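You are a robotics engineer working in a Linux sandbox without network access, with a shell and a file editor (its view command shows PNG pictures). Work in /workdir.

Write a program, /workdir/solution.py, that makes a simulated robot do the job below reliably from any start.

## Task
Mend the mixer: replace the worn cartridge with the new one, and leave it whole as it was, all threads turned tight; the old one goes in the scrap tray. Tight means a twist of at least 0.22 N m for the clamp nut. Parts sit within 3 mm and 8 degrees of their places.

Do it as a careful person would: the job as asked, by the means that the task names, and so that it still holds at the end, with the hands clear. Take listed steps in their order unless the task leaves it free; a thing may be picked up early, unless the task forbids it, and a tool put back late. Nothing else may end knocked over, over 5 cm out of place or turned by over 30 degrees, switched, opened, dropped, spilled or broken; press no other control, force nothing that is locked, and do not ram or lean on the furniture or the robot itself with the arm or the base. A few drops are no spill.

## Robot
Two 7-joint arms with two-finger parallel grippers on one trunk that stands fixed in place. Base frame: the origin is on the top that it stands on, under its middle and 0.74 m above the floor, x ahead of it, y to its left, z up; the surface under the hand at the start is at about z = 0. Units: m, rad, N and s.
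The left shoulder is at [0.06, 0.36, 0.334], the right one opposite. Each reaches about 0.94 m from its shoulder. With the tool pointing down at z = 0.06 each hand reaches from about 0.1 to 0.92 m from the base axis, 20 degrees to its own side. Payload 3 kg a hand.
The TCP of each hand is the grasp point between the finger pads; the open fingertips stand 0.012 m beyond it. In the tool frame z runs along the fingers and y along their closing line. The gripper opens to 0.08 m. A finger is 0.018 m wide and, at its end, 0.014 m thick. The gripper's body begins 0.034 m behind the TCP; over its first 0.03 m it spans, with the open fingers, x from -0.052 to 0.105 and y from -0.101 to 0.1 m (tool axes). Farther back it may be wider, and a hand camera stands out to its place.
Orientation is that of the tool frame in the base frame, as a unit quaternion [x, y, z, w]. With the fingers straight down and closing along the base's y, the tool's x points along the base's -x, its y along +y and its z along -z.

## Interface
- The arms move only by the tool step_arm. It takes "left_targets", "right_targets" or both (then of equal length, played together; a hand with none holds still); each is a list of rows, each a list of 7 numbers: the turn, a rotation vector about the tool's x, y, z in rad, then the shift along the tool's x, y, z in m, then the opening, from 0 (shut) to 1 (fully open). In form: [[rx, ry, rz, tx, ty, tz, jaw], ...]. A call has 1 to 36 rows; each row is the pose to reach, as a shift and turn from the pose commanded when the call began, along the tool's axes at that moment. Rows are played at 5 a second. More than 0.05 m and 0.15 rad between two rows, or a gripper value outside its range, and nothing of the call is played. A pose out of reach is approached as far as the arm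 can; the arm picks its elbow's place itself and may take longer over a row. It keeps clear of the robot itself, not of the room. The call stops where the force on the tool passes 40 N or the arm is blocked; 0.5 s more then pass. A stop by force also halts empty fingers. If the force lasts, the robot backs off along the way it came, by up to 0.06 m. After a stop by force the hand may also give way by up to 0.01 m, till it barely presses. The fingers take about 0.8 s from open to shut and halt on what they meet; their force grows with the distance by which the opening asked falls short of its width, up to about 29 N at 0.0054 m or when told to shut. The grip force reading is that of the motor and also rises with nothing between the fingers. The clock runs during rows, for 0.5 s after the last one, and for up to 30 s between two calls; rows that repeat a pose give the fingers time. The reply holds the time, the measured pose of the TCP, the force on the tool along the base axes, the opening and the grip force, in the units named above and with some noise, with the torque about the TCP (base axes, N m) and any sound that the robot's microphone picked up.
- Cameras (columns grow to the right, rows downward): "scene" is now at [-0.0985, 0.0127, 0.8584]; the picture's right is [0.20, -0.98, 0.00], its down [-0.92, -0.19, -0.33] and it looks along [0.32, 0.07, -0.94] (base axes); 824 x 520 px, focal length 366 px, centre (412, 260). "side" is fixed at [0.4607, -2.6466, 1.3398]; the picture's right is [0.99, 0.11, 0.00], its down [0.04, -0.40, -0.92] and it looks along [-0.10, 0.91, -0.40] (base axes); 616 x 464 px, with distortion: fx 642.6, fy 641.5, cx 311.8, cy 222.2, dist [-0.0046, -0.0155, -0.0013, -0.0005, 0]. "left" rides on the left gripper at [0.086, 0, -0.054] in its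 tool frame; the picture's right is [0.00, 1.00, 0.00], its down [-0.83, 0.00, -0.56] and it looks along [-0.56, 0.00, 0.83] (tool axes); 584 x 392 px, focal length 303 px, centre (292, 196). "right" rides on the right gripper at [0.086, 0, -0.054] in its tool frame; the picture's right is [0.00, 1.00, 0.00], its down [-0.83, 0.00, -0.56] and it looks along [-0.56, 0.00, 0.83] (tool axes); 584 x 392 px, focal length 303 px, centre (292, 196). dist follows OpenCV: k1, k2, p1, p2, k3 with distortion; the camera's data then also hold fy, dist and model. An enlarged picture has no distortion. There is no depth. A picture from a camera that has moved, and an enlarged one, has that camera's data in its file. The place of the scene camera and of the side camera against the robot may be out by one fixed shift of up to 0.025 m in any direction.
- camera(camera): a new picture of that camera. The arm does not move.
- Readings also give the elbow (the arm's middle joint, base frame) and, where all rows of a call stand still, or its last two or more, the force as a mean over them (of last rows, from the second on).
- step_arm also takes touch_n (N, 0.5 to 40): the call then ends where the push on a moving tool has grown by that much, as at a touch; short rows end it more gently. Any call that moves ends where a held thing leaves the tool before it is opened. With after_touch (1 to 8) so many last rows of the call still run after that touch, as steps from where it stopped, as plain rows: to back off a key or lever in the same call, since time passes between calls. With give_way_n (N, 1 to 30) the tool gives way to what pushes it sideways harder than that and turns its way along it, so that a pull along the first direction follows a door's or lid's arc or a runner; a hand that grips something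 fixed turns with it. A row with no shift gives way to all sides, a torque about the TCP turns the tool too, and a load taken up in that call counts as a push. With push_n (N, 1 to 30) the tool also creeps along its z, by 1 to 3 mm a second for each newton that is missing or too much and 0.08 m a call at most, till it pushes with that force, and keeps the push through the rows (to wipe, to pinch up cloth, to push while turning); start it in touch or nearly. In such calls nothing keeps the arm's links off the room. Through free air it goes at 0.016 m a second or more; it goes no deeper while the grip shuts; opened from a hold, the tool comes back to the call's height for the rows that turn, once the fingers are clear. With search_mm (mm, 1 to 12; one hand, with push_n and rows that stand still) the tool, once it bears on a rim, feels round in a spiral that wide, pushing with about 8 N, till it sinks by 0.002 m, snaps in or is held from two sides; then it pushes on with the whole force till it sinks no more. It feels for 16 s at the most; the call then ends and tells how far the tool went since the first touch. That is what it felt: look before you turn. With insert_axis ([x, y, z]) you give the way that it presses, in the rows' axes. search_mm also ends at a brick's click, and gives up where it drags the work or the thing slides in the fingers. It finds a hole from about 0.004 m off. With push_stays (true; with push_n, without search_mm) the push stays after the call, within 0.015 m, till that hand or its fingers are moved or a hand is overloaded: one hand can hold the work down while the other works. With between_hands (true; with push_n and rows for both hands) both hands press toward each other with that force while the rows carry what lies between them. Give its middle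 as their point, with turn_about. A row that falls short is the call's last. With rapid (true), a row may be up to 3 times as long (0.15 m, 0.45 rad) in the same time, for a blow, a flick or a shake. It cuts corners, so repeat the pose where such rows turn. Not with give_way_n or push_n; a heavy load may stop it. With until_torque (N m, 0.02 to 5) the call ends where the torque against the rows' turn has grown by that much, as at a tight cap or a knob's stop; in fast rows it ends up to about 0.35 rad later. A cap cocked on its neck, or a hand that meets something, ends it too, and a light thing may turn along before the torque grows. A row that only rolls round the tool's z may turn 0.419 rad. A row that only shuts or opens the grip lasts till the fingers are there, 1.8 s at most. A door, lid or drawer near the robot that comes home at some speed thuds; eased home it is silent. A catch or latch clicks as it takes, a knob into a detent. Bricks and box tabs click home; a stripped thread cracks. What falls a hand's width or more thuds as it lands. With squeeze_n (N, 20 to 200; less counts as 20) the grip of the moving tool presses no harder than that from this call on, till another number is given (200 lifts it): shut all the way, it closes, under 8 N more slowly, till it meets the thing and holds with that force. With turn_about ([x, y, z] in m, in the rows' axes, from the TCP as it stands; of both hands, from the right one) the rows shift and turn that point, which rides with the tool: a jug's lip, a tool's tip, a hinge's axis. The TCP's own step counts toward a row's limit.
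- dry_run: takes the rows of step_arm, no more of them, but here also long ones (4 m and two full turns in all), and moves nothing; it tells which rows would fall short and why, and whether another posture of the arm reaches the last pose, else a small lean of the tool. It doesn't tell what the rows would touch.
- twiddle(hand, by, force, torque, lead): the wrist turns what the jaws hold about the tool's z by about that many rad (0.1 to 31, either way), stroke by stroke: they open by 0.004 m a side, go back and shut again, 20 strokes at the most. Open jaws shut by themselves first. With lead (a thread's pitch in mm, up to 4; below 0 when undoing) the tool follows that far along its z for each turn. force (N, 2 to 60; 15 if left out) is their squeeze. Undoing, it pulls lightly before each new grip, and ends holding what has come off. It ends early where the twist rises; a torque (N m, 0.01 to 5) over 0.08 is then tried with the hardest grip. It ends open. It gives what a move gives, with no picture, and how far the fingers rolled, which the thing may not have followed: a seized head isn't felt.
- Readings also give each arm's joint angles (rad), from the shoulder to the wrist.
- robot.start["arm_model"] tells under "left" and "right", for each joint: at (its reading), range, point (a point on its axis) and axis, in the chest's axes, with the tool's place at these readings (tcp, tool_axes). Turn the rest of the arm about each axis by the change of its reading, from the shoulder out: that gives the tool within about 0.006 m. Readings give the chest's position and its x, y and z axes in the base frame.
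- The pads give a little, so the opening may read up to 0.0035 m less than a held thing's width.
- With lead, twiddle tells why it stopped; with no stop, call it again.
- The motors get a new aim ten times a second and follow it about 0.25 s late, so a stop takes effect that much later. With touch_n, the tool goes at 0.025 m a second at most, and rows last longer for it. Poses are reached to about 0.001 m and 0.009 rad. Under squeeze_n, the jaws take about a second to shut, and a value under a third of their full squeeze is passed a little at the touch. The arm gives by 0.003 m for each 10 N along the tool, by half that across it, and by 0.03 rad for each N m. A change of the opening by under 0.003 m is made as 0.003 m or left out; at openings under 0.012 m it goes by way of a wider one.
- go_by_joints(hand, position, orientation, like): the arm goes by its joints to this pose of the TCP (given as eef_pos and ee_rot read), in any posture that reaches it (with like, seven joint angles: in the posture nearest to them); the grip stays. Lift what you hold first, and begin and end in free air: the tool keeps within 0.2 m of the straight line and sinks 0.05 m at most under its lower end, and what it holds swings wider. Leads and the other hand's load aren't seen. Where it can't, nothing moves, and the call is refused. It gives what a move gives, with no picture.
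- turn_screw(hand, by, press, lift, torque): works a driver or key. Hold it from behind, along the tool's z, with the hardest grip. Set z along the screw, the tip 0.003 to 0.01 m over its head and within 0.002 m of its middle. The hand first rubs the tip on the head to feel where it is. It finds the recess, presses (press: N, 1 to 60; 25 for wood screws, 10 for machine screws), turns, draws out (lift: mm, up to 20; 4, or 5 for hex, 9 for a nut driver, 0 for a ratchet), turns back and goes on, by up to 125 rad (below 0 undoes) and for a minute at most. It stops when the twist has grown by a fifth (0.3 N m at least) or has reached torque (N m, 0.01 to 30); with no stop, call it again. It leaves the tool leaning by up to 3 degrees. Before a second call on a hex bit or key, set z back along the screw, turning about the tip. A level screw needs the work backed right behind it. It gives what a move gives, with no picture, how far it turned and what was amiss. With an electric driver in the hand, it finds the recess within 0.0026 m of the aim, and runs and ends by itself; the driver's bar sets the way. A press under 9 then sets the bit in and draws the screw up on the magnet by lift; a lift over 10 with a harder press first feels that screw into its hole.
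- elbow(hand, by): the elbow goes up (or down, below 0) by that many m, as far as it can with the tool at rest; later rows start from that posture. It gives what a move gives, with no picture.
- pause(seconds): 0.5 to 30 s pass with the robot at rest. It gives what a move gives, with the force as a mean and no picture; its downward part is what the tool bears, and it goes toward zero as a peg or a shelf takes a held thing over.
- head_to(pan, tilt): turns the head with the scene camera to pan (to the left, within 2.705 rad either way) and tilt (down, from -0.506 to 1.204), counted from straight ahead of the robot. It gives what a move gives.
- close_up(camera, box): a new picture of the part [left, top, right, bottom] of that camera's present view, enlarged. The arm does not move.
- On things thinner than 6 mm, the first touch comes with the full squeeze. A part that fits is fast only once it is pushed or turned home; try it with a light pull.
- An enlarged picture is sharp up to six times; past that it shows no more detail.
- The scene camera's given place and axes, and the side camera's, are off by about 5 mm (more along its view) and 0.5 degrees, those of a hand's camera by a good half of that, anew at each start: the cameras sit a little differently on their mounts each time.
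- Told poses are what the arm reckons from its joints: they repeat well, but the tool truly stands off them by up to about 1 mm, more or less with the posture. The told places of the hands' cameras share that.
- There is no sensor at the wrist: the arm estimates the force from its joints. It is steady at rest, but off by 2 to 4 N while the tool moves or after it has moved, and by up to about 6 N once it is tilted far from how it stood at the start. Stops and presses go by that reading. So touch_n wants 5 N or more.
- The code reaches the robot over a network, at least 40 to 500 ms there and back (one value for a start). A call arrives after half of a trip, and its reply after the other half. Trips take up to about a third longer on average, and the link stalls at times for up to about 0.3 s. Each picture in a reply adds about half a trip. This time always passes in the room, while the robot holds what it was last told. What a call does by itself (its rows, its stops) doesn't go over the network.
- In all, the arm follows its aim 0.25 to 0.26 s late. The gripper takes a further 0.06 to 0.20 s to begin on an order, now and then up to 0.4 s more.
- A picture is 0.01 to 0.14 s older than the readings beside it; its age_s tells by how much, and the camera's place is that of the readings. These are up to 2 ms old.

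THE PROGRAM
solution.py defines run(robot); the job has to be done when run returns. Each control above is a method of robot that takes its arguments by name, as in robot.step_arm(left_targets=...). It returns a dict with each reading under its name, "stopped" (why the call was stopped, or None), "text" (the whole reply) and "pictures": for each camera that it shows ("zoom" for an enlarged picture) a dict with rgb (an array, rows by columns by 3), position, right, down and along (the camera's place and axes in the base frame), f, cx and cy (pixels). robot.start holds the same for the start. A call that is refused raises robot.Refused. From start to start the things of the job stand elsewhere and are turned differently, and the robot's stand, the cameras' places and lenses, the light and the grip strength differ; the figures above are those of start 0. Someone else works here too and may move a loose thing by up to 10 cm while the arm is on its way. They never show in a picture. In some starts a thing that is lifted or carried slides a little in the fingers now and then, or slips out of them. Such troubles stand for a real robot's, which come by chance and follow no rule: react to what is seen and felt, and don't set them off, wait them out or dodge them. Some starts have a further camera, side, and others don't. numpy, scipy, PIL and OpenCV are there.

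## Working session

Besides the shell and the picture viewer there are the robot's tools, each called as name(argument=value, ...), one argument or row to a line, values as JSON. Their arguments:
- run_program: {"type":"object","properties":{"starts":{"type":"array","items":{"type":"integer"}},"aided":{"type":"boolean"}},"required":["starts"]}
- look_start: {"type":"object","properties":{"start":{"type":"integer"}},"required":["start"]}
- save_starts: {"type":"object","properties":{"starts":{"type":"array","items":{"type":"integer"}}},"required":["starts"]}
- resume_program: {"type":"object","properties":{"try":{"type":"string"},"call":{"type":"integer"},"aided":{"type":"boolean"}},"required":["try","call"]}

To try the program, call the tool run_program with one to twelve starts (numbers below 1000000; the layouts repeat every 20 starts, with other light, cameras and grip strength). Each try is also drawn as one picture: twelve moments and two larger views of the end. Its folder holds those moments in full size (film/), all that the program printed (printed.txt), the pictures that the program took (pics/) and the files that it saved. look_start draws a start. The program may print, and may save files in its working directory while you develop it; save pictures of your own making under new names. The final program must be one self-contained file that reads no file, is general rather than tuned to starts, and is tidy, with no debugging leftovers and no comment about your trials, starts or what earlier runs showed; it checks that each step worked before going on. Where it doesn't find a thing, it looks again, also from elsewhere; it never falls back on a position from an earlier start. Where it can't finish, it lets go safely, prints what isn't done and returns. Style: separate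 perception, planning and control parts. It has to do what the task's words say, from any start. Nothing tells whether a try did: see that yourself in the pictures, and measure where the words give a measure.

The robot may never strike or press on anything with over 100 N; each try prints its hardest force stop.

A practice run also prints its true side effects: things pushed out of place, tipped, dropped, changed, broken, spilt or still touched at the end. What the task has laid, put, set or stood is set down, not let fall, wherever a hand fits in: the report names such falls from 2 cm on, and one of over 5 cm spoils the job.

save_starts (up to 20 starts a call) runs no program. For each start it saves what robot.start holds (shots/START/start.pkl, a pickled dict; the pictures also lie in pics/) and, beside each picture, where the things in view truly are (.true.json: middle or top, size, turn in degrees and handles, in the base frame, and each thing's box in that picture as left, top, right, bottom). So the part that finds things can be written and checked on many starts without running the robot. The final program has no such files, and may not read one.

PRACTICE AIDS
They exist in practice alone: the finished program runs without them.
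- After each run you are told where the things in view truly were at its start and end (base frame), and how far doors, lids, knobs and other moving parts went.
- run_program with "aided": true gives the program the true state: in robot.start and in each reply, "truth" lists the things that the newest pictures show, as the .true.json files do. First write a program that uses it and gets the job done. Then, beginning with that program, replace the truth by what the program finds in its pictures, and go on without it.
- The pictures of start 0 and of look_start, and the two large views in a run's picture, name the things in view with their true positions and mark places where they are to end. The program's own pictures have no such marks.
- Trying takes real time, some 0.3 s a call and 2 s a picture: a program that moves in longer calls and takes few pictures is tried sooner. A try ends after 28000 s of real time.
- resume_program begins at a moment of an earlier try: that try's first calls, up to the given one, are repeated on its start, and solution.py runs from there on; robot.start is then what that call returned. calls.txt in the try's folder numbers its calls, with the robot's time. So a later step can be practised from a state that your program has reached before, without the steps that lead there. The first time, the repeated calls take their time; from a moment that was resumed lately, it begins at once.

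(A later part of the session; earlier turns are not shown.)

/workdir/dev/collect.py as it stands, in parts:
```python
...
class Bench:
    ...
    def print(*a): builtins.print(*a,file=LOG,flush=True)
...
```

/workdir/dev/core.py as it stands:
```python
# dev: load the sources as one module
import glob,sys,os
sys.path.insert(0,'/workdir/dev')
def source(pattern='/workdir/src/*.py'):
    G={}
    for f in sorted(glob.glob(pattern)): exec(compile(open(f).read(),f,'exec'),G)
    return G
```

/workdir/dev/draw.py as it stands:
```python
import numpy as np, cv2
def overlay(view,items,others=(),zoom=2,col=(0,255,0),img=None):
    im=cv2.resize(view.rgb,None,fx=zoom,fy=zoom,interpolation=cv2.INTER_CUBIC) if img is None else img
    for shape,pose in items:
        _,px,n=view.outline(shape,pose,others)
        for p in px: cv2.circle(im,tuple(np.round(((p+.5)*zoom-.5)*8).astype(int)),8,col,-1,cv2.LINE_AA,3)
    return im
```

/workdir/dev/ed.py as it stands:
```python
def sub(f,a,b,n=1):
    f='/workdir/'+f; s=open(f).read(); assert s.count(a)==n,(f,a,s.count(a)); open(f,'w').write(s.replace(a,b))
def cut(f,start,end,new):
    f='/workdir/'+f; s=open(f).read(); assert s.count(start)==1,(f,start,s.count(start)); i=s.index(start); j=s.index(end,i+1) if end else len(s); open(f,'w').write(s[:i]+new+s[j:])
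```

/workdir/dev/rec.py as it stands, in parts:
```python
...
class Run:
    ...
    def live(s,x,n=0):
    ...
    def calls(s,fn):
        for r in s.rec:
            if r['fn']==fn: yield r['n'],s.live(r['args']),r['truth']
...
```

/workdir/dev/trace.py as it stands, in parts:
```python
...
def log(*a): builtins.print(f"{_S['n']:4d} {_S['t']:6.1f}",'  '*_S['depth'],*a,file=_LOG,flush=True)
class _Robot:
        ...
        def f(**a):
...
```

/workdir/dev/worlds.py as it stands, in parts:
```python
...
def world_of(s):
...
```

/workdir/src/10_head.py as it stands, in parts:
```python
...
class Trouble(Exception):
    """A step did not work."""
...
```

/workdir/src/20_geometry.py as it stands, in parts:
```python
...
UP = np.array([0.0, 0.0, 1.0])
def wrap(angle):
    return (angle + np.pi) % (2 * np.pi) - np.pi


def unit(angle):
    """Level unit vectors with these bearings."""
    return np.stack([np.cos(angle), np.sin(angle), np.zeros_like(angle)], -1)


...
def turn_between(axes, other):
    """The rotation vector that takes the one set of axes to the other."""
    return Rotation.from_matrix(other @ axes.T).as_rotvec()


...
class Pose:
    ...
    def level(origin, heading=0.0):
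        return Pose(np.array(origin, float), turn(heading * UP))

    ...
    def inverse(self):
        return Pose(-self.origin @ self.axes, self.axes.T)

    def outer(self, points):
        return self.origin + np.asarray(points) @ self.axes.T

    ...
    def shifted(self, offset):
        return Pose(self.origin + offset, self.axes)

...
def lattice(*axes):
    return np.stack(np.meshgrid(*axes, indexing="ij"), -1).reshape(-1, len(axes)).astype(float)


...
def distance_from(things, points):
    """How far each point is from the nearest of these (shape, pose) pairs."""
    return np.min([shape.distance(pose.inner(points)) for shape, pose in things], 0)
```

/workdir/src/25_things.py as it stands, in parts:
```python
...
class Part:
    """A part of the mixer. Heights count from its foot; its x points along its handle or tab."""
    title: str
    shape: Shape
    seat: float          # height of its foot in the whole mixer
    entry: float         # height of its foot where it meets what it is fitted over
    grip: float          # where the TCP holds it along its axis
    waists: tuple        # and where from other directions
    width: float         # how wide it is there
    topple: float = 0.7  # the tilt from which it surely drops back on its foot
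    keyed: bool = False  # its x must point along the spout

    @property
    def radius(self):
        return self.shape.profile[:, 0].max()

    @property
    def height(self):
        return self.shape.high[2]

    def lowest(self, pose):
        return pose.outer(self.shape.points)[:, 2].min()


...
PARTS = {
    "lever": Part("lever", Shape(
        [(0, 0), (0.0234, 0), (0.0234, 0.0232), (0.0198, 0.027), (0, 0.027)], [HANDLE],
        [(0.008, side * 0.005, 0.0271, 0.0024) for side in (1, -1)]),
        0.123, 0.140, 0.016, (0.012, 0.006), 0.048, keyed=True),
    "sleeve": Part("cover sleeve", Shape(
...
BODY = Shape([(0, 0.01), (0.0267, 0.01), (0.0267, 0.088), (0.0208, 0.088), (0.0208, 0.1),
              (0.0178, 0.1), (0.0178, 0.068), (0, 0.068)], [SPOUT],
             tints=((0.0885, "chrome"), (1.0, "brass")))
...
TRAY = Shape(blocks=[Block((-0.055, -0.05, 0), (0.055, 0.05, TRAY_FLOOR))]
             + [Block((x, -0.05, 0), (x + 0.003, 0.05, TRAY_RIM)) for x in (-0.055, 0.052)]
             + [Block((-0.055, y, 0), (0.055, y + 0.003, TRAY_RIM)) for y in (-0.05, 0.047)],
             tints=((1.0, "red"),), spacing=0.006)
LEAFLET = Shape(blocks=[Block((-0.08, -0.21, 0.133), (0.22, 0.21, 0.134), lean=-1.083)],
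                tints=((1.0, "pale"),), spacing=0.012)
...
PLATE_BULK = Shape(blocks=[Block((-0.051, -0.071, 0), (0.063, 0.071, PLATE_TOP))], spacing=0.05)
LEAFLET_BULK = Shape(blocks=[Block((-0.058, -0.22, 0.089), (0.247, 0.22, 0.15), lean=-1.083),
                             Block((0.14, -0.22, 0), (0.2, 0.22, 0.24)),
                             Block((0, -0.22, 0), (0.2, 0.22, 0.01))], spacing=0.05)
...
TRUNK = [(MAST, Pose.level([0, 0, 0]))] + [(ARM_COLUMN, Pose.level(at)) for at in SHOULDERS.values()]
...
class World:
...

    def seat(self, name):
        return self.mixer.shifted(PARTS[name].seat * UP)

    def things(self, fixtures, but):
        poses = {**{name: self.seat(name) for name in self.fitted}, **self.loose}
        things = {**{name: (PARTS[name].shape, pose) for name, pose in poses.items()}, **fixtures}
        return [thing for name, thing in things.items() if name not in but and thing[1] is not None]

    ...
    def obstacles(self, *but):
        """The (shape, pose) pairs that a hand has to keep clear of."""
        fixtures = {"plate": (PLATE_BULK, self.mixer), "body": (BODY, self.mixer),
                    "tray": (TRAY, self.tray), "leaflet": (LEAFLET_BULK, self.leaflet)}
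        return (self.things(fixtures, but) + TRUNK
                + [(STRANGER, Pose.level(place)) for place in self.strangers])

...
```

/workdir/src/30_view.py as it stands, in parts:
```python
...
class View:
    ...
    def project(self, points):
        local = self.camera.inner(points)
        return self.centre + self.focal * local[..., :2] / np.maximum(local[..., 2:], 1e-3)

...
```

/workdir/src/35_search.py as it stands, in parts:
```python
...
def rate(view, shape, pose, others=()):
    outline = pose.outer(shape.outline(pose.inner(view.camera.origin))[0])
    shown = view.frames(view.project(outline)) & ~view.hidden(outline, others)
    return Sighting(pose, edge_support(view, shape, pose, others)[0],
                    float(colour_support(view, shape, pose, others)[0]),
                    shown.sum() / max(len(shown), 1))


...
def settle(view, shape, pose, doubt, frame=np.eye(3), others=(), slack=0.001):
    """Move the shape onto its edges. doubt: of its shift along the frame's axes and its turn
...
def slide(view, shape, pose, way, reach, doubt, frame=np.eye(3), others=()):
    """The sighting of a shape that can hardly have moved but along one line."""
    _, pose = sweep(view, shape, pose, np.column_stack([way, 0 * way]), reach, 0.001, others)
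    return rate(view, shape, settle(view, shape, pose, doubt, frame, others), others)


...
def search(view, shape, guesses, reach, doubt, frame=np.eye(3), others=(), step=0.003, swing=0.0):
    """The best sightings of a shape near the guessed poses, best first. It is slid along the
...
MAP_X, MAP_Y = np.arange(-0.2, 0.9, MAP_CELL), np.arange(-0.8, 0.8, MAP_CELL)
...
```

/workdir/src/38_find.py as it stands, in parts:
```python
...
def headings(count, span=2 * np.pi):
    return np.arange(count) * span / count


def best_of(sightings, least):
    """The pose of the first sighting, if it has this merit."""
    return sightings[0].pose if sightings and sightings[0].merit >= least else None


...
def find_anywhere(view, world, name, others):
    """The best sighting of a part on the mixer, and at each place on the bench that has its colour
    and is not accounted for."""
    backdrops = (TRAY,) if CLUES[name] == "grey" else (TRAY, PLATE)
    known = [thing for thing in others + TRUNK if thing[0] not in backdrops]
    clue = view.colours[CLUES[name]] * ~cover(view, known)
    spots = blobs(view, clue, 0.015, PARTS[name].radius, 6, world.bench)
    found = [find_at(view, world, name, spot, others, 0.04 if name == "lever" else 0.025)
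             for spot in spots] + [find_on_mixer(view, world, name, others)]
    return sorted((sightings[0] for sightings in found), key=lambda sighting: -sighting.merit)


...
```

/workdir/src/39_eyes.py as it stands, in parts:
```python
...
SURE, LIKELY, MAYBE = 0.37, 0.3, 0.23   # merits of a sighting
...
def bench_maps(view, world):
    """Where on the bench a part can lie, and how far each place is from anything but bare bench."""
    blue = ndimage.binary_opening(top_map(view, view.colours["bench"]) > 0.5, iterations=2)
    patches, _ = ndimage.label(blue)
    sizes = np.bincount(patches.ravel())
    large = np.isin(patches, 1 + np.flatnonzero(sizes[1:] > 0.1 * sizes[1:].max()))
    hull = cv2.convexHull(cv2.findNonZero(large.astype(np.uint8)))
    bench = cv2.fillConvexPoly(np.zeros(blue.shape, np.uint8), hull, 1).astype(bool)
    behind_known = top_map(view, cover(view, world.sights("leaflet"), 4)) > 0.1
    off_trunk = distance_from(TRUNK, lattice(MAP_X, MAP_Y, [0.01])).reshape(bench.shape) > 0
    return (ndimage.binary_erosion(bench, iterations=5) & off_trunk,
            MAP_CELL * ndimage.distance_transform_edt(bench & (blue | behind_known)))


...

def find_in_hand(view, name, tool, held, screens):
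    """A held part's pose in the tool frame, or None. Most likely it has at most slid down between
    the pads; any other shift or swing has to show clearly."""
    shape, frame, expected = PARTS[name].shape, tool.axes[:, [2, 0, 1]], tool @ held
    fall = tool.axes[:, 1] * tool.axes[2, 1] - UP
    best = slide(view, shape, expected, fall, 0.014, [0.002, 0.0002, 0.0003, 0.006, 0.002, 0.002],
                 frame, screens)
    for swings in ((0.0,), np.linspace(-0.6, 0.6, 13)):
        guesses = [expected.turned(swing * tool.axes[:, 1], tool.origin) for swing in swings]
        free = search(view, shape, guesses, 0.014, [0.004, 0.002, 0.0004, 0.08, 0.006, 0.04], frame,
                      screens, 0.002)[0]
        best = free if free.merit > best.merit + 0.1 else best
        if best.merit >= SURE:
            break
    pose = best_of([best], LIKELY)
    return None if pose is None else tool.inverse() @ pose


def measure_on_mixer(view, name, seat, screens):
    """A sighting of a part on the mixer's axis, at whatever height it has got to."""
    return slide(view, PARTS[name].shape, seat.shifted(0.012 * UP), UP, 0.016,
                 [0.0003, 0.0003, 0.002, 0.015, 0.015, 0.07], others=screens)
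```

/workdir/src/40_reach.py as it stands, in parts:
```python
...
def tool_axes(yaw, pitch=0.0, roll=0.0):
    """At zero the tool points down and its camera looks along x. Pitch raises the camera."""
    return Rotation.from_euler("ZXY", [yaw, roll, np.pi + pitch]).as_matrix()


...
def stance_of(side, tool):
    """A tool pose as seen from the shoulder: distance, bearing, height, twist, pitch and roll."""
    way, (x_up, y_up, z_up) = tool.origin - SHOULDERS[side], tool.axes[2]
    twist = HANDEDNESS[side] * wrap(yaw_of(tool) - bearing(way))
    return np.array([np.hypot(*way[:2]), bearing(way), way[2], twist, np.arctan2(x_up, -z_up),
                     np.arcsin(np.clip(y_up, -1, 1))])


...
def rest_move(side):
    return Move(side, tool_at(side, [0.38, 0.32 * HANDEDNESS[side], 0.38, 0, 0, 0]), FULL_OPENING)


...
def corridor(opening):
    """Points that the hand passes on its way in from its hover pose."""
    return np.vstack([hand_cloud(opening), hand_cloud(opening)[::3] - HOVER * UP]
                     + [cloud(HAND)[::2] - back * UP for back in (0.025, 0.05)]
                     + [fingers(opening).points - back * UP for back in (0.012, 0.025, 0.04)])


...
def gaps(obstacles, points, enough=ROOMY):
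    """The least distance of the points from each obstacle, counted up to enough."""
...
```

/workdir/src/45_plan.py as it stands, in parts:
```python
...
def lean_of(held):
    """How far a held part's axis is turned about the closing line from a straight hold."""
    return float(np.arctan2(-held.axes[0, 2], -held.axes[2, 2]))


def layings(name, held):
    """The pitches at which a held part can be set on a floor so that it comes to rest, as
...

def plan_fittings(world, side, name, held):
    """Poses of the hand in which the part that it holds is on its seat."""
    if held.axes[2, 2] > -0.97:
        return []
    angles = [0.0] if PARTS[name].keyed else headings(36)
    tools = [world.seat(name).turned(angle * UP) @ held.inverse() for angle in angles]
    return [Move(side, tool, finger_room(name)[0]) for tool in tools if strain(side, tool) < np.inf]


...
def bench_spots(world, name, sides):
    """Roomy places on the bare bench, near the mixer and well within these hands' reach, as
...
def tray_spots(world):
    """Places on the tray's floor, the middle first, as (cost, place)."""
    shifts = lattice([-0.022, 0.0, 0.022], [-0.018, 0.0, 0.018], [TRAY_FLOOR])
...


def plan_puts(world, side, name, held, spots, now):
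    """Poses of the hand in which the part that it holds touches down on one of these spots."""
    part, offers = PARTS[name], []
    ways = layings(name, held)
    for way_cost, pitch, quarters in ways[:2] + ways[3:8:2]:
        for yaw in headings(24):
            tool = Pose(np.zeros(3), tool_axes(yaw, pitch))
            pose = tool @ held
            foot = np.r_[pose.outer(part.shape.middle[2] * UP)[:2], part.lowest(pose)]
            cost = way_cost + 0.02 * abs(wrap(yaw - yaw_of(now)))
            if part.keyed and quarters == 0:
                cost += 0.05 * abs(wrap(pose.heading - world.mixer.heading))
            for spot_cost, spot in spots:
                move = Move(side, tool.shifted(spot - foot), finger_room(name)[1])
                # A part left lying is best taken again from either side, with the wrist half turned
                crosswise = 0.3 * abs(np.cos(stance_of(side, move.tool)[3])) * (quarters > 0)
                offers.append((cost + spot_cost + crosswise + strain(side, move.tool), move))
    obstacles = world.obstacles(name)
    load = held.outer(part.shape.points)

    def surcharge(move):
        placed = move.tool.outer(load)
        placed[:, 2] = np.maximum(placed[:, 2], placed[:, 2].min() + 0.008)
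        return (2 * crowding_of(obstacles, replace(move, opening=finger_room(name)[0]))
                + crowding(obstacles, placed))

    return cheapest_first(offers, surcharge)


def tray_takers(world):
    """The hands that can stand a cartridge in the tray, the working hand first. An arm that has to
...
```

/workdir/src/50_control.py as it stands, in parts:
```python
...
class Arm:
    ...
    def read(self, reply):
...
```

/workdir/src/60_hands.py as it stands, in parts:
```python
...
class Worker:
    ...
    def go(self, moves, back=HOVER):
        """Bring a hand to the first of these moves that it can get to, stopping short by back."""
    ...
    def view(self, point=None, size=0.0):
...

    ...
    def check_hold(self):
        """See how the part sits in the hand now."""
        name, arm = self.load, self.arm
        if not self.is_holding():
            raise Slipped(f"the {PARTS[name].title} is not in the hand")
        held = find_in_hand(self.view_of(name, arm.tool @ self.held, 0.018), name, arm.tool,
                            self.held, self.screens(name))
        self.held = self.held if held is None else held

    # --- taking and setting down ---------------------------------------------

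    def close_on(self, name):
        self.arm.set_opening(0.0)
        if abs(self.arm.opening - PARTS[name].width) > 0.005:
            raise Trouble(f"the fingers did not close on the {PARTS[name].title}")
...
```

View /workdir/runs/039_start91/film.png

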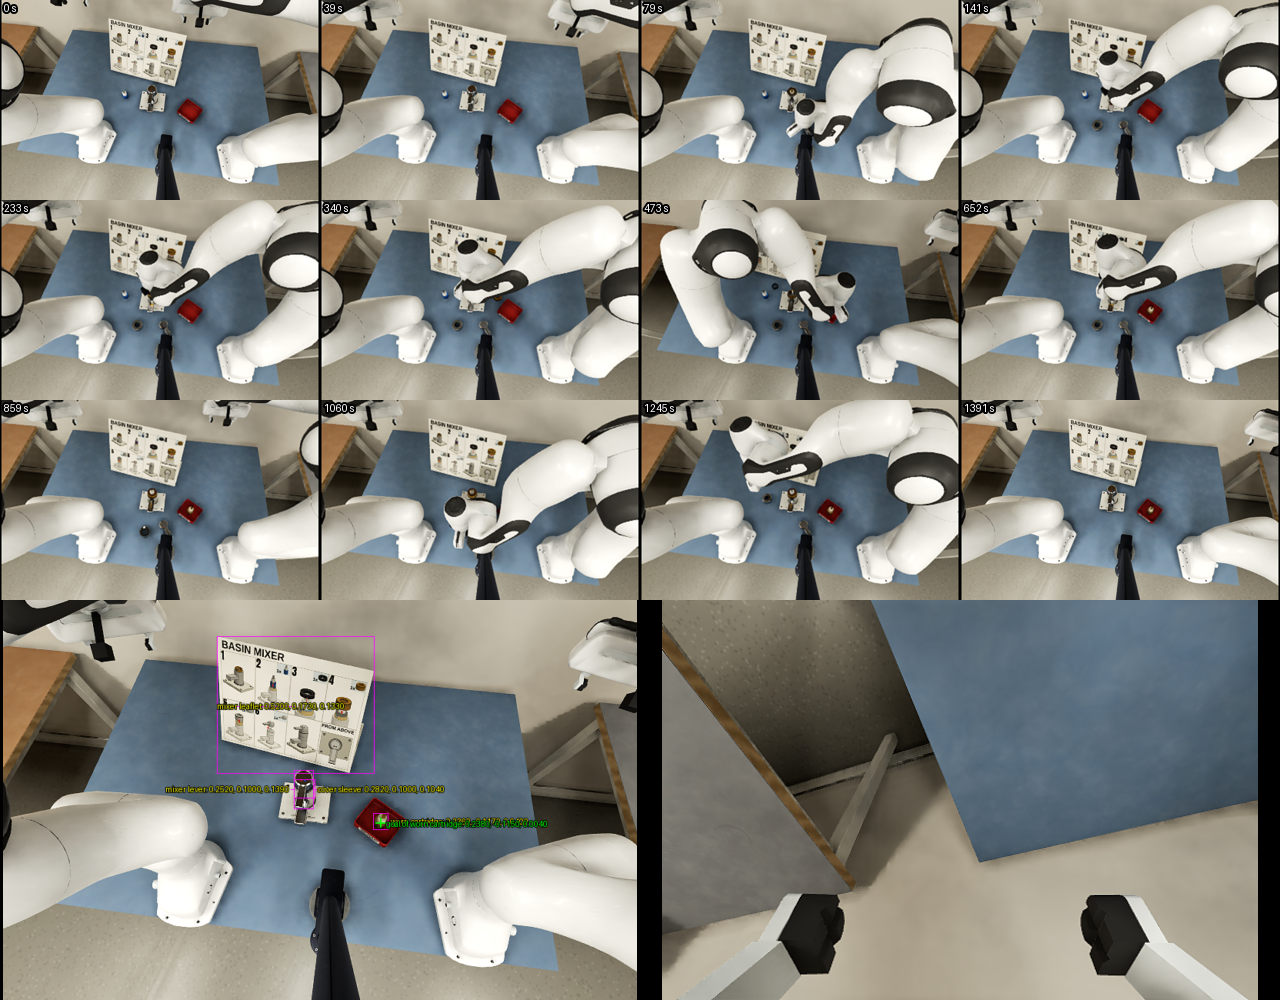

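```bash
cd /workdir/dev
cat > t_tmp.py <<'E'
from rec import *
import cv2
from draw import overlay
TR={80:(551,-66,-91),81:(406,104,-101),82:(589,48,-88),83:(574,127,-84),84:(639,-5,-86),85:(609,166,-77),86:(602,99,-87),87:(505,9,-84),88:(509,-30,-110),89:(495,104,-93),90:(565,142,-86),91:(520,173,-100)}
for s,(x,y,yaw) in TR.items():
    r=Run(f'039_start{s}'); h=np.radians(yaw+90); o=np.array([x,y,0])/1000-.0965*unit(h); out=[]
    for q in r.rec:
        if q['fn']=='plan_grasps':
            L=r.live(q['args'][0]).leaflet; e=str(np.r_[(L.origin-o)*1000,np.degrees(L.heading-h),np.degrees(L.tilt)].round())
            if e not in out: out.append(e)
    print(s,*out)
r=Run('039_start91'); ims=[]
for n,a,truth in r.calls('find_anywhere'):
    if n==389:
        v,w,name,scr=a; f=find_anywhere(*a)
        im=overlay(v,[(LEAFLET,w.leaflet)],zoom=1.5); im=overlay(v,[(PARTS[name].shape,x.pose) for x in f[:2]],zoom=1.5,col=(255,0,0),img=im)
        Image.fromarray(im).save('/tmp/o.png'); print([(x.merit,x.edges,x.colour,x.shown) for x in f])
E
python3 t_tmp.py
```

```text
80 [ 2. -1.  5.  0.  1.]
81 [-0.  1.  4.  1.  2.]
82 [ 2. -1.  2.  0.  0.]
83 [-1.  0.  3.  0.  1.]
84 [6. 2. 2. 0. 0.]
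85 [ 9.  8. -0. -0.  0.]
86 [-2. -2.  4. -1.  1.]
87 [ 3.  2.  5. -2.  1.] [ 3.  3.  5. -2.  1.]
88 [ 0. -1.  6.  0.  2.]
89 [-0.  0.  7. -1.  2.]
90 [ 2. -2.  3.  1.  1.]
91 [ 0. -2.  1.  1.  0.]
[(0.1737492741100222, 0.44875322977765236, 0.21562020480632782, np.float64(0.987220447284345))]
```

View /tmp/o.png

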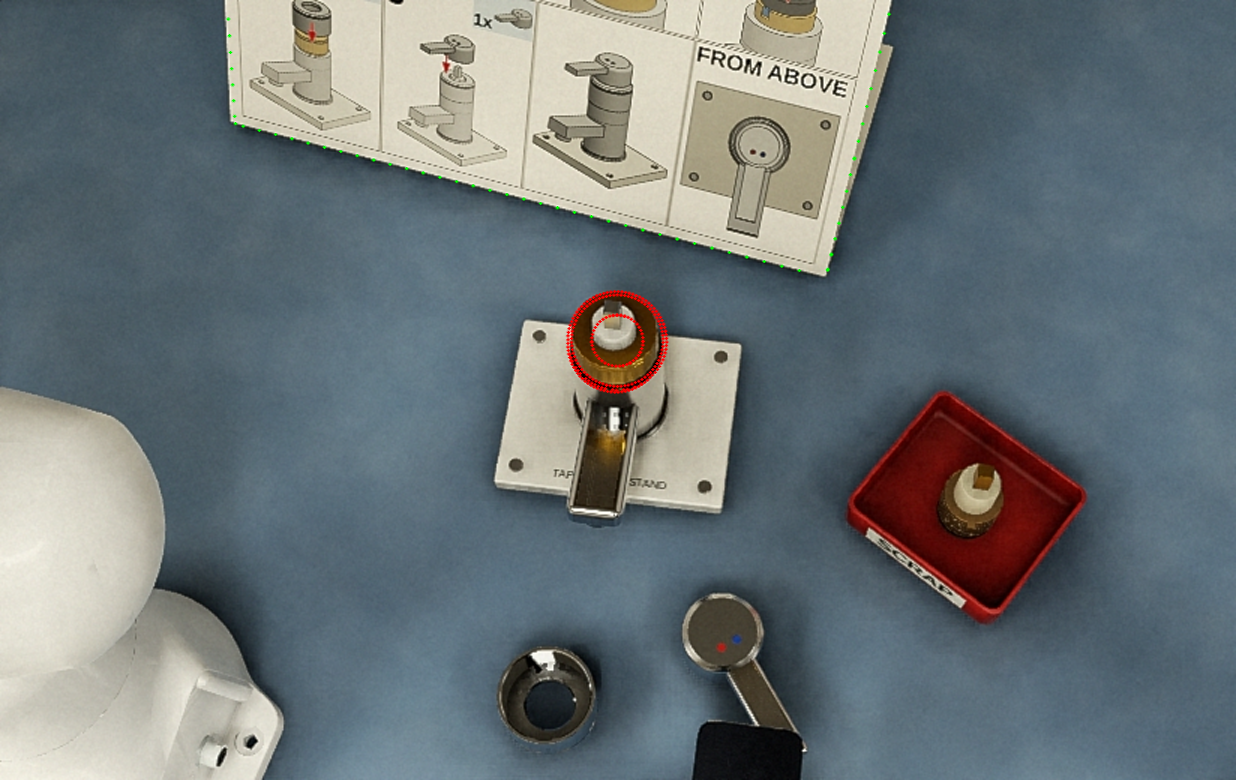

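```bash
cd /workdir/dev; cat > t_tmp.py <<'E'
from ed import *
# (C) the leaflet's stand
sub('src/25_things.py','''    def seat(self, name):
        return self.mixer.shifted(PARTS[name].seat * UP)
''','''    @property
    def solids(self):
        """The (shape, pose) pairs of the large things, within which no part can lie."""
        return TRUNK + ([] if self.leaflet is None else [(LEAFLET_BULK, self.leaflet)])

    def seat(self, name):
        return self.mixer.shifted(PARTS[name].seat * UP)
''')
sub('src/25_things.py','''        fixtures = {"plate": (PLATE_BULK, self.mixer), "body": (BODY, self.mixer),
                    "tray": (TRAY, self.tray), "leaflet": (LEAFLET_BULK, self.leaflet)}
        return (self.things(fixtures, but) + TRUNK
''','''        fixtures = {"plate": (PLATE_BULK, self.mixer), "body": (BODY, self.mixer),
                    "tray": (TRAY, self.tray)}
        return (self.things(fixtures, but) + self.solids
''')
sub('src/38_find.py','for thing in others + TRUNK if','for thing in others + world.solids if')
sub('src/39_eyes.py','''    off_trunk = distance_from(TRUNK, lattice(MAP_X, MAP_Y, [0.01])).reshape(bench.shape) > 0
    return (ndimage.binary_erosion(bench, iterations=5) & off_trunk,''','''    free = distance_from(world.solids, lattice(MAP_X, MAP_Y, [0.005])).reshape(bench.shape) > 0
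    return (ndimage.binary_erosion(bench, iterations=5) & free,''')
# (B) twist in the hand
cut('src/39_eyes.py','def find_in_hand','def measure_on_mixer','''def find_in_hand(view, name, tool, held, screens):
    """A held part's pose in the tool frame, or None. Most likely it has at most slid down between
    the pads; any other shift, swing or twist has to show clearly."""
    shape, frame, expected = PARTS[name].shape, tool.axes[:, [2, 0, 1]], tool @ held
    fall = tool.axes[:, 1] * tool.axes[2, 1] - UP
    best = slide(view, shape, expected, fall, 0.018, [0.002, 0.0002, 0.0003, 0.006, 0.002, 0.002],
                 frame, screens)
    turned = [expected.turned(angle * tool.axes[:, 1], tool.origin)
              for angle in np.linspace(-0.6, 0.6, 13)]
    if PARTS[name].keyed:
        turned += [expected.turned(angle * expected.axes[:, 2]) for angle in np.linspace(-0.3, 0.3, 12)]
    for guesses in ([expected], turned):
        free = search(view, shape, guesses, 0.016, [0.004, 0.002, 0.0004, 0.08, 0.006, 0.04], frame,
                      screens, 0.002)[0]
        best = free if free.merit > best.merit + 0.1 else best
        if best.merit >= SURE:
            break
    pose = best_of([best], LIKELY)
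    return None if pose is None else tool.inverse() @ pose


''')
# (A) leans both ways
sub('src/45_plan.py','''    part, offers = PARTS[name], []
    ways = layings(name, held)
    for way_cost, pitch, quarters in ways[:2] + ways[3:8:2]:
''','''    part, offers = PARTS[name], []
    for way_cost, pitch, quarters in layings(name, held)[:10]:
''')
# (D) plan the set-down anew when the part has swung
sub('src/60_hands.py','''        name, arm = self.load, self.arm
        for _ in range(5):
            move = self.go(plan_puts(self.world, arm.side, name, self.held, spots(), arm.tool))
            place = (move.tool @ self.held).outer(PARTS[name].shape.middle[2] * UP)
            if is_ready(self.view(), place * [1, 1, 0]):
                break
        else:
            raise Trouble(f"there is no free place for the {PARTS[name].title}")
        self.check_hold()
''','''        name, arm = self.load, self.arm
        for count in range(6):
            lean = lean_of(self.held)
            move = self.go(plan_puts(self.world, arm.side, name, self.held, spots(), arm.tool))
            self.check_hold()
            swung = count < 2 and abs(wrap(lean_of(self.held) - lean)) > 0.12
            place = (move.tool @ self.held).outer(PARTS[name].shape.middle[2] * UP)
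            if not swung and is_ready(self.view(), place * [1, 1, 0]):
                break
        else:
            raise Trouble(f"there is no free place for the {PARTS[name].title}")
''')
E
python3 t_tmp.py; grep -n 'obstacles(' ../src/*.py | grep leaflet
cat > t_cov.py <<'E'
from worlds import *
W=world_of(7); W.fitted=[]
held=Pose(PARTS["old"].grip * UP, tool_axes(0.0))
t=time.time(); ms=list(plan_puts(W,'left','old',held,tray_spots(W),rest_move('left').tool)); print(len(ms),time.time()-t)
for m in ms[:6]: print(m.tool.origin,np.degrees(stance_of('left',m.tool)[3:5]).round(),gaps(W.obstacles('old'),m.tool.outer(corridor(m.opening))).min())
t=time.time(); sp=bench_spots(W,'old',{'left'}); m=next(plan_puts(W,'left','old',held,sp,rest_move('left').tool)); print('bench',time.time()-t)
W.loose={}
for x in np.arange(.42,.05,-.04):
    row=''
    for y in np.arange(.0,-.45,-.04):
        W.tray=Pose.level([x,y,0],W.tray.heading)
        if gaps([(s,p) for s,p in W.obstacles('tray')],W.tray.outer(TRAY.points)).min()<-.01: row+=' #'; continue
        try: row+=' '+''.join(s[0] for s in tray_takers(W))[:1]
        except Trouble: row+=' -'
    print('%.2f'%x,row)
E
python3 t_cov.py
```

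```text
82 2.494847536087036
[ 0.161 -0.237  0.056] [-40. -16.] 0.016809860405670243
[ 0.162 -0.237  0.056] [-55. -16.] 0.01901063583968172
[ 0.163 -0.217  0.055] [-40.  -8.] 0.013624902744380857
[ 0.162 -0.238  0.056] [-70. -16.] 0.01218331648022683
[ 0.181 -0.219  0.055] [-42.  -8.] 0.013544543699678521
[ 0.163 -0.215  0.055] [-25. -12.] 0.018103974124876646
bench 0.5890607833862305
0.42  # # # # # # # r r r r r
0.38  # # # # # # r r r r r r
0.34  r r r r r r l l l l l l
0.30  r r r r l l l l l l l l
0.26  r r r l l l l l l l l -
0.22  # # l l l l l l l l l -
0.18  - # l l l l l # # # # #
0.14  # # l l l l # # # # # #
0.10  - l l l l l # # # # # #
0.06  # # # l l l # # # # # #
```

```bash
cd /workdir/dev; cat > t_tmp.py <<'E'
from rec import *
r=Run('039_start81')
for n,a,truth in r.calls('find_in_hand'):
    if 409<=n<=457:
        h=find_in_hand(*a); view,name,tool,held,scr=a
        print(n,None if h is None else (h.origin*1000,round(np.degrees(lean_of(h)),1),round(np.degrees(h.heading),1),round(rate(view,PARTS[name].shape,tool@h,scr).merit,2)))
E
python3 t_tmp.py; timeout 550 python3 t_hand.py '031_start4[2-6]' | cut -c1-200
```

```text
409 (array([-2. ,  0.3, 30.5]), np.float64(-1.1), np.float64(-5.2), 0.46)
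412 (array([-1. ,  0.2, 30.2]), np.float64(-0.8), np.float64(-5.0), 0.47)
415 (array([-1. ,  0.3, 30.3]), np.float64(-0.7), np.float64(-5.3), 0.48)
418 (array([-0.4,  0.1, 29.6]), np.float64(-1.1), np.float64(-8.1), 0.38)
421 (array([-3.7,  0.2, 28.3]), np.float64(-12.4), np.float64(-0.5), 0.33)
424 (array([-5. ,  0.4, 28. ]), np.float64(-13.3), np.float64(-9.0), 0.45)
429 (array([-4.3,  0. , 28.3]), np.float64(-12.2), np.float64(-8.4), 0.5)
433 (array([-4.1, -0. , 28.4]), np.float64(-12.3), np.float64(-11.2), 0.49)
449 (array([ 0.7,  0.1, 15.4]), np.float64(0.2), np.float64(0.3), 0.47)
452 (array([ 0.6,  0.1, 15.4]), np.float64(0.2), np.float64(0.3), 0.49)
457 (array([ 0.6,  0.1, 15.3]), np.float64(0.3), np.float64(0.3), 0.5)
lever 20 unseen 0 merit [44.6 46.2 50.8 55.5] err mean [-0.2  0.   0.5] sd [0.4 0.6 0.3] max [0.7 1.1 1.1] | prior sd [0.4 0.6 0.4]
       start43 344 m0.55 True [ 0.2 -1.1  0.7] prior [ 0.3 -1.1  1.1] dtilt 0.1 dh 0.0
       start45 36 m0.51 True [-0.7  1.   0.1] prior [-0.7  0.8  0.6] dtilt 0.3 dh 0.3
       start43 36 m0.54 True [ 0.5 -1.   0.4] prior [ 0.5 -0.8 -0.3] dtilt 0.0 dh 0.1
       start45 360 m0.46 True [-0.   0.8  0.9] prior [-0.   0.6  0.5] dtilt 0.1 dh 0.2
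new 10 unseen 0 merit [46.6 50.  58.8 62.9] err mean [-0.4 -0.   0.7] sd [0.3 0.6 0.3] max [0.9 0.9 1.2] | prior sd [0.4 0.6 0.5]
       start44 447 m0.59 True [-0.9  0.7  1.2] prior [0.3 0.5 0.5] dtilt 0.1 dh 0.2
       start43 202 m0.59 True [-0.3 -0.9  1.1] prior [-0.4 -1.2  1.3] dtilt 0.2 dh 0.1
       start46 190 m0.63 True [-0.3  0.9  0.7] prior [-0.3  0.9  0.5] dtilt 0.2 dh 0.0
       start42 184 m0.50 True [-0.7 -0.7  0.7] prior [-0.7 -1.  -0.4] dtilt 0.1 dh 1.1
nut 20 unseen 0 merit [47.  52.1 54.3 59. ] err mean [-0.1 -0.1  0.3] sd [0.9 0.5 0.4] max [1.6 1.2 1.2] | prior sd [0.8 0.5 0.4]
       start45 114 m0.59 True [-1.6  0.3  1.2] prior [-0.1  0.1  0.4] dtilt 0.6 dh 165.8
       start43 244 m0.56 True [ 1.5 -0.2  0.6] prior [ 1.5 -0.2  0.6] dtilt 0.2 dh 24.2
       start42 231 m0.54 True [ 0.1 -1.2  0.8] prior [ 0.1 -1.2  0.3] dtilt 0.1 dh 157.9
       start45 265 m0.52 True [-1.3  0.3  0.2] prior [-1.3  0.4 -0.1] dtilt 0.2 dh 154.2
old 16 unseen 0 merit [48.9 49.8 55.7 60.8] err mean [0.2 0.1 0.4] sd [1.7 0.6 0.9] max [5.  1.3 1.7] | prior sd [1.7 0.7 0.9]
       start45 164 m0.59 True [ 5.   0.6 -1.5] prior [ 5.   0.6 -1.2] dtilt 0.3 dh -1.1
       start45 158 m0.59 True [ 3.8  0.5 -1.6] prior [ 3.9  0.7 -2. ] dtilt -0.1 dh -0.9
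       start45 168 m0.58 True [-1.4  0.5  1.7] prior [-1.4  0.5  1.3] dtilt 0.2 dh -0.9
       start42 164 m0.51 True [-1.5 -1.   1.3] prior [-1.5 -1.2  0.1] dtilt 0.0 dh -0.4
ring 20 unseen 0 merit [38.6 41.8 49.8 55.1] err mean [-0.3 -0.1  0.5] sd [0.8 0.6 0.5] max [1.9 1.2 1.4] | prior sd [0.9 0.6 0.6]
       start45 133 m0.52 True [-1.9 -0.1  1.4] prior [-1.9 -0.3  1.1] dtilt 0.4 dh 0.4
       start45 129 m0.52 True [-1.6 -0.1  1.2] prior [-1.5  0.1  0.3] dtilt 0.5 dh 0.0
       start43 223 m0.49 True [ 1.  -0.4  1. ] prior [ 1.1 -0.3  1. ] dtilt 0.1 dh 3.1
       start43 220 m0.54 True [1.3 0.3 0.5] prior [1.3 0.1 0.3] dtilt 0.3 dh 3.4
sleeve 21 unseen 0 merit [43.9 46.9 49.7 56. ] err mean [ 0.2 -0.   0.5] sd [0.8 0.6 0.4] max [1.8 1.4 1.2] | prior sd [0.8 0.6 0.7]
       start43 324 m0.49 True [ 1.8 -0.1  0.3] prior [ 1.9 -0.2  0.5] dtilt 0.1 dh -7.6
       start45 51 m0.49 True [-0.9  0.9  1.2] prior [-0.9  0.9  0.4] dtilt 0.0 dh 0.0
       start43 55 m0.52 True [ 1.2 -0.3  1.1] prior [ 1.1 -0.3  0.4] dtilt 0.0 dh 0.2
       start43 321 m0.47 True [ 1.5 -0.5  0.2] prior [ 1.5 -0.8 -0.6] dtilt 0.2 dh -7.4
```

```bash
cd /workdir; cat > dev/t_seats.py <<'E'
import re,glob,sys,collections,numpy as np
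np.set_printoptions(suppress=True,precision=2,linewidth=200)
S=collections.defaultdict(list); SEAT=dict(new=68,ring=100,nut=92,sleeve=88,lever=123)
for g in sys.argv[1:]:
  for f in sorted(glob.glob(f'/workdir/runs/{g}/log.txt')):
    for m in re.finditer(r'measure_on_mixer (\w+) m([\d.]+) at\[\s*(\S+)\s+(\S+)\s+([-\d.]+)\s*\] tilt (\d+)',open(f).read()):
        S[m[1]].append((float(m[2]),float(m[5])-SEAT[m[1]],int(m[6]),f.split('/')[-2]))
for k,v in S.items():
    a=np.array([x[:3] for x in v]); print(k,len(v),'merit',np.percentile(a[:,0],[0,10,50]),'dz',np.percentile(a[:,1],[0,10,50,90,100]),'tilt',a[:,2].max())
    print('    ',[x for x in v if x[0]<.35 or abs(x[1])>1.8])
E
python3 dev/t_seats.py '028*' '031*' '038*' '039*'
```

```text
new 36 merit [0.53 0.58 0.61] dz [-1.4  -1.05 -0.2   0.1   0.7 ] tilt 1.0
     []
ring 36 merit [0.24 0.34 0.46] dz [-2.7  -0.65  0.3   1.2   1.5 ] tilt 0.0
     [(0.33, -0.7000000000000028, 0, '038_start68'), (0.34, -2.700000000000003, 0, '039_start81'), (0.26, -2.5999999999999943, 0, '039_start87'), (0.24, 1.0999999999999943, 0, '039_start89')]
nut 35 merit [0.53 0.56 0.59] dz [-1.4 -1.1 -0.6 -0.2  0.1] tilt 0.0
     []
sleeve 35 merit [0.46 0.48 0.52] dz [-1.   -0.6  -0.3   0.16  0.6 ] tilt 1.0
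     []
lever 35 merit [0.58 0.6  0.66] dz [-0.8  -0.62 -0.1   0.52  1.  ] tilt 1.0
     []
```

```bash
cd /workdir/dev; cat > t_tmp.py <<'E'
from rec import *
from draw import overlay
import cv2
ims=[]
for run in ('039_start81','039_start87','039_start89','039_start82'):
    r=Run(run)
    for n,a,truth in r.calls('measure_on_mixer'):
        v,name,seat,scr=a
        if name=='ring':
            s=measure_on_mixer(*a); at=rate(v,PARTS[name].shape,settle(v,PARTS[name].shape,seat,[.0003,.0003,.001,.015,.015,.07],others=scr),scr)
            print(run,n,'fit %.2f %.2f %.2f %.2f'%(s.merit,s.edges,s.colour,s.shown),(s.pose.origin-seat.origin)*1000,'at seat %.2f %.2f %.2f'%(at.merit,at.edges,at.colour),(at.pose.origin-seat.origin)*1000)
            im=overlay(v,[(PARTS[name].shape,s.pose)],scr,zoom=2)
            c=((v.project(seat.origin+.005*UP)+.5)*2).astype(int); ims.append(cv2.getRectSubPix(im,(560,480),tuple(map(float,c))))
Image.fromarray(np.vstack([np.hstack(ims[:2]),np.hstack(ims[2:])])).save('/tmp/o.png')
E
python3 t_tmp.py
```

```text
039_start81 288 fit 0.34 0.41 0.92 0.50 [ 0.  -0.  -2.7] at seat 0.25 0.28 0.90 [-0.1 -0.  -0.4]
039_start87 428 fit 0.26 0.31 0.96 0.50 [-0.  -0.  -2.6] at seat 0.19 0.19 0.99 [-0.   0.   0.1]
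039_start89 278 fit 0.24 0.24 0.96 0.76 [0.1 0.  1.1] at seat 0.21 0.21 1.00 [0.1 0.  0.1]
039_start82 220 fit 0.56 0.56 0.98 0.74 [-0.1  0.1  0.9] at seat 0.57 0.57 0.98 [-0.1  0.2  0.6]
```

View /tmp/o.png

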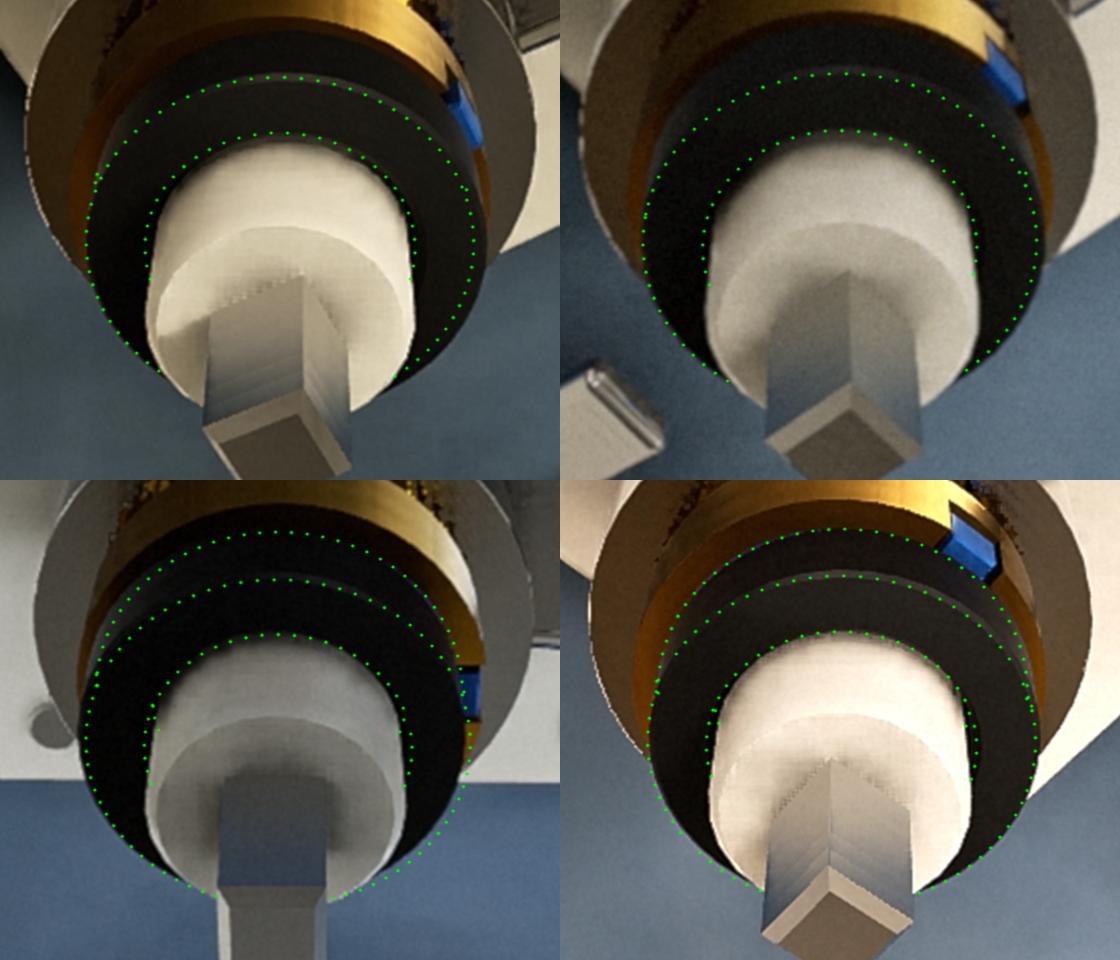

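```bash
cd /workdir/dev; cat > t_tmp.py <<'E'
from ed import *
cut('src/39_eyes.py','def measure_on_mixer',None,'''def measure_on_mixer(view, name, seat, screens):
    """A sighting of a part on the mixer's axis, give or take its play, at whatever height it has
    got to."""
    return max((slide(view, PARTS[name].shape, seat.shifted(0.012 * UP + play), UP, 0.016,
                      [0.0003, 0.0003, 0.002, 0.015, 0.015, 0.07], others=screens)
                for play in (0 * UP, *0.0009 * unit(headings(6)))),
               key=lambda sighting: sighting.merit)
''')
sub('src/45_plan.py','''def plan_fittings(world, side, name, held):
    """Poses of the hand in which the part that it holds is on its seat."""
    if held.axes[2, 2] > -0.97:
        return []
''','''def is_good_hold(name, held):
    """Whether a part stands along the fingers, and deep enough between them to be fitted."""
    return held.axes[2, 2] < -0.97 and held.origin[2] < PARTS[name].grip + 0.009


def plan_fittings(world, side, name, held):
    """Poses of the hand in which the part that it holds is on its seat."""
    if not is_good_hold(name, held):
        return []
''')
sub('src/70_job.py','''        self.check_hold()
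        seated = min(''','''        self.check_hold()
        if not is_good_hold(name, self.held):
            raise Trouble(f"the {part.title} has shifted in the fingers")
        seated = min(''')
E
python3 t_tmp.py; cat > t_tmp.py <<'E'
from rec import *
import collections,time
np.set_printoptions(precision=2)
S=collections.defaultdict(list)
for d in sorted(glob.glob('/workdir/runs/039*')+glob.glob('/workdir/runs/031*')):
    r=Run(os.path.basename(d))
    for n,a,truth in r.calls('measure_on_mixer'):
        v,name,seat,scr=a; t=time.time(); s=measure_on_mixer(*a)
        S[name].append((s.merit,(s.pose.origin-seat.origin)[2]*1000,np.linalg.norm(s.pose.origin-seat.origin)*1000,np.linalg.norm(turn_between(s.pose.axes,seat.axes)),time.time()-t))
for k,v in S.items():
    a=np.array(v); print(k,len(v),'merit',np.percentile(a[:,0],[0,10,50]),'dz',np.percentile(a[:,1],[0,10,50,90,100]),'dist',a[:,2].max().round(2),'ang',a[:,3].max().round(3),'t',a[:,4].mean().round(2))
E
python3 t_tmp.py
```

```text
new 24 merit [0.58 0.58 0.62] dz [-1.   -0.38  0.28  0.9   1.54] dist 1.84 ang 0.058 t 0.47
ring 24 merit [0.33 0.44 0.54] dz [-1.53 -0.51  0.71  1.13  2.06] dist 2.26 ang 0.008 t 0.34
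nut 24 merit [0.53 0.57 0.59] dz [-1.4  -1.11 -0.6   0.31  0.58] dist 1.41 ang 0.005 t 0.35
sleeve 24 merit [0.47 0.53 0.59] dz [-0.46  0.13  0.51  0.98  1.21] dist 1.55 ang 0.011 t 0.41
lever 24 merit [0.58 0.61 0.66] dz [-1.37 -0.91 -0.22  0.35  1.23] dist 1.57 ang 0.021 t 0.38
```

```bash
cd /workdir; cat > dev/t_stats.py <<'E'
import re,glob,sys,collections,numpy as np
np.set_printoptions(suppress=True,precision=2,linewidth=200)
S=collections.defaultdict(list); C=collections.Counter()
for g in sys.argv[1:]:
  for f in sorted(glob.glob(f'/workdir/runs/{g}/log.txt')):
    t=open(f).read(); tag=f.split('/')[-2].replace('_start','/')
    for m in re.finditer(r'(\d+) +[\d.]+ +\= find_again (\w+) m([\d.]+)',t): S['again '+m[2]].append((float(m[3]),tag+':'+m[1]))
    for m in re.finditer(r'(\d+) +[\d.]+ +\= find_in_hand m([\d.]+).*\n.*check_hold (\w+)',t): S['hand '+m[3]].append((float(m[2]),tag+':'+m[1]))
    for m in re.finditer(r'(\d+) +[\d.]+ +\= find_tray m([\d.]+)',t): S['tray'].append((float(m[2]),tag+':'+m[1]))
    for m in re.finditer(r'(\d+) +[\d.]+ +\= turn_to_tab lead ([\d.]+).*\n.*= inspect',t): S['tab'].append((float(m[2]),tag+':'+m[1]))
    for m in re.finditer(r"(\{.*\}).*heard: snap",t): C['snap '+m[1]]+=1
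    for m in re.finditer(r"insert (\w+)\n((?:.*\n)*?).*(?:measure_on_mixer|!!|> screw_down)",t): C[f"{m[1]} searches {m[2].count('search_mm')}"]+=1
    for m in re.finditer(r"!! (\w+ .{0,50})",t): C[m[1]]+=1
for k,v in sorted(S.items()): print(k,len(v),'median',np.median([x[0] for x in v]).round(2),sorted(v)[:3])
for k,v in sorted(C.items()): print(v,k)
E
python3 dev/t_stats.py '031*' '039*'
```

```text
again lever 53 median 0.63 [(0.0, '039/87:541'), (0.01, '031/46:319'), (0.54, '031/49:45')]
again new 26 median 0.64 [(0.57, '031/57:185'), (0.57, '039/87:378'), (0.59, '039/84:230')]
again nut 48 median 0.53 [(0.46, '031/42:130'), (0.46, '039/87:130'), (0.46, '039/87:431')]
again old 67 median 0.67 [(0.56, '039/89:183'), (0.58, '039/87:177'), (0.59, '031/42:173')]
again ring 48 median 0.64 [(0.41, '031/55:144'), (0.48, '039/87:153'), (0.49, '031/55:231')]
again sleeve 54 median 0.51 [(0.28, '039/91:513'), (0.29, '039/91:461'), (0.32, '039/91:441')]
hand lever 107 median 0.5 [(0.26, '039/81:418'), (0.28, '039/81:424'), (0.29, '039/81:409')]
hand new 52 median 0.52 [(0.37, '031/49:253'), (0.39, '039/87:394'), (0.41, '039/81:256')]
hand nut 99 median 0.52 [(0.38, '031/55:263'), (0.39, '031/55:268'), (0.4, '039/91:301')]
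hand old 108 median 0.52 [(0.29, '039/91:204'), (0.34, '031/48:214'), (0.39, '039/84:208')]
hand ring 96 median 0.46 [(0.34, '031/48:272'), (0.36, '039/84:262'), (0.36, '039/87:144')]
hand sleeve 110 median 0.48 [(0.28, '039/81:377'), (0.28, '039/81:389'), (0.29, '039/81:384')]
tab 26 median 13.1 [(6.1, '039/87:375'), (7.4, '031/49:233'), (7.9, '039/89:235')]
tray 125 median 0.56 [(0.41, '031/42:167'), (0.44, '031/51:162'), (0.44, '039/82:161')]
4 go a part slipped out of the right hand
14 go no hand gets there
1 insert the lever does not go on
23 lever searches 0
2 lever searches 1
1 lever searches 4
1 make_room no hand gets at the cover sleeve
21 new searches 0
3 new searches 1
22 nut searches 0
2 nut searches 1
1 pick_up a part slipped out of the left hand
3 pick_up a part slipped out of the right hand
1 pick_up the fingers did not close on the cover sleeve
2 pick_up the right hand met something on its way in
1 put_in_tray the right hand was stopped: stopped in row 13 (rig
24 ring searches 0
16 sleeve searches 0
9 sleeve searches 1
5 snap {'push_n': 15}
7 snap {'push_n': 17}
13 snap {'push_n': 22}
13 snap {'push_n': 24}
2 snap {'push_n': 28}
7 snap {'push_n': 30}
1 snap {'push_n': 9.0, 'search_mm': 4}
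```

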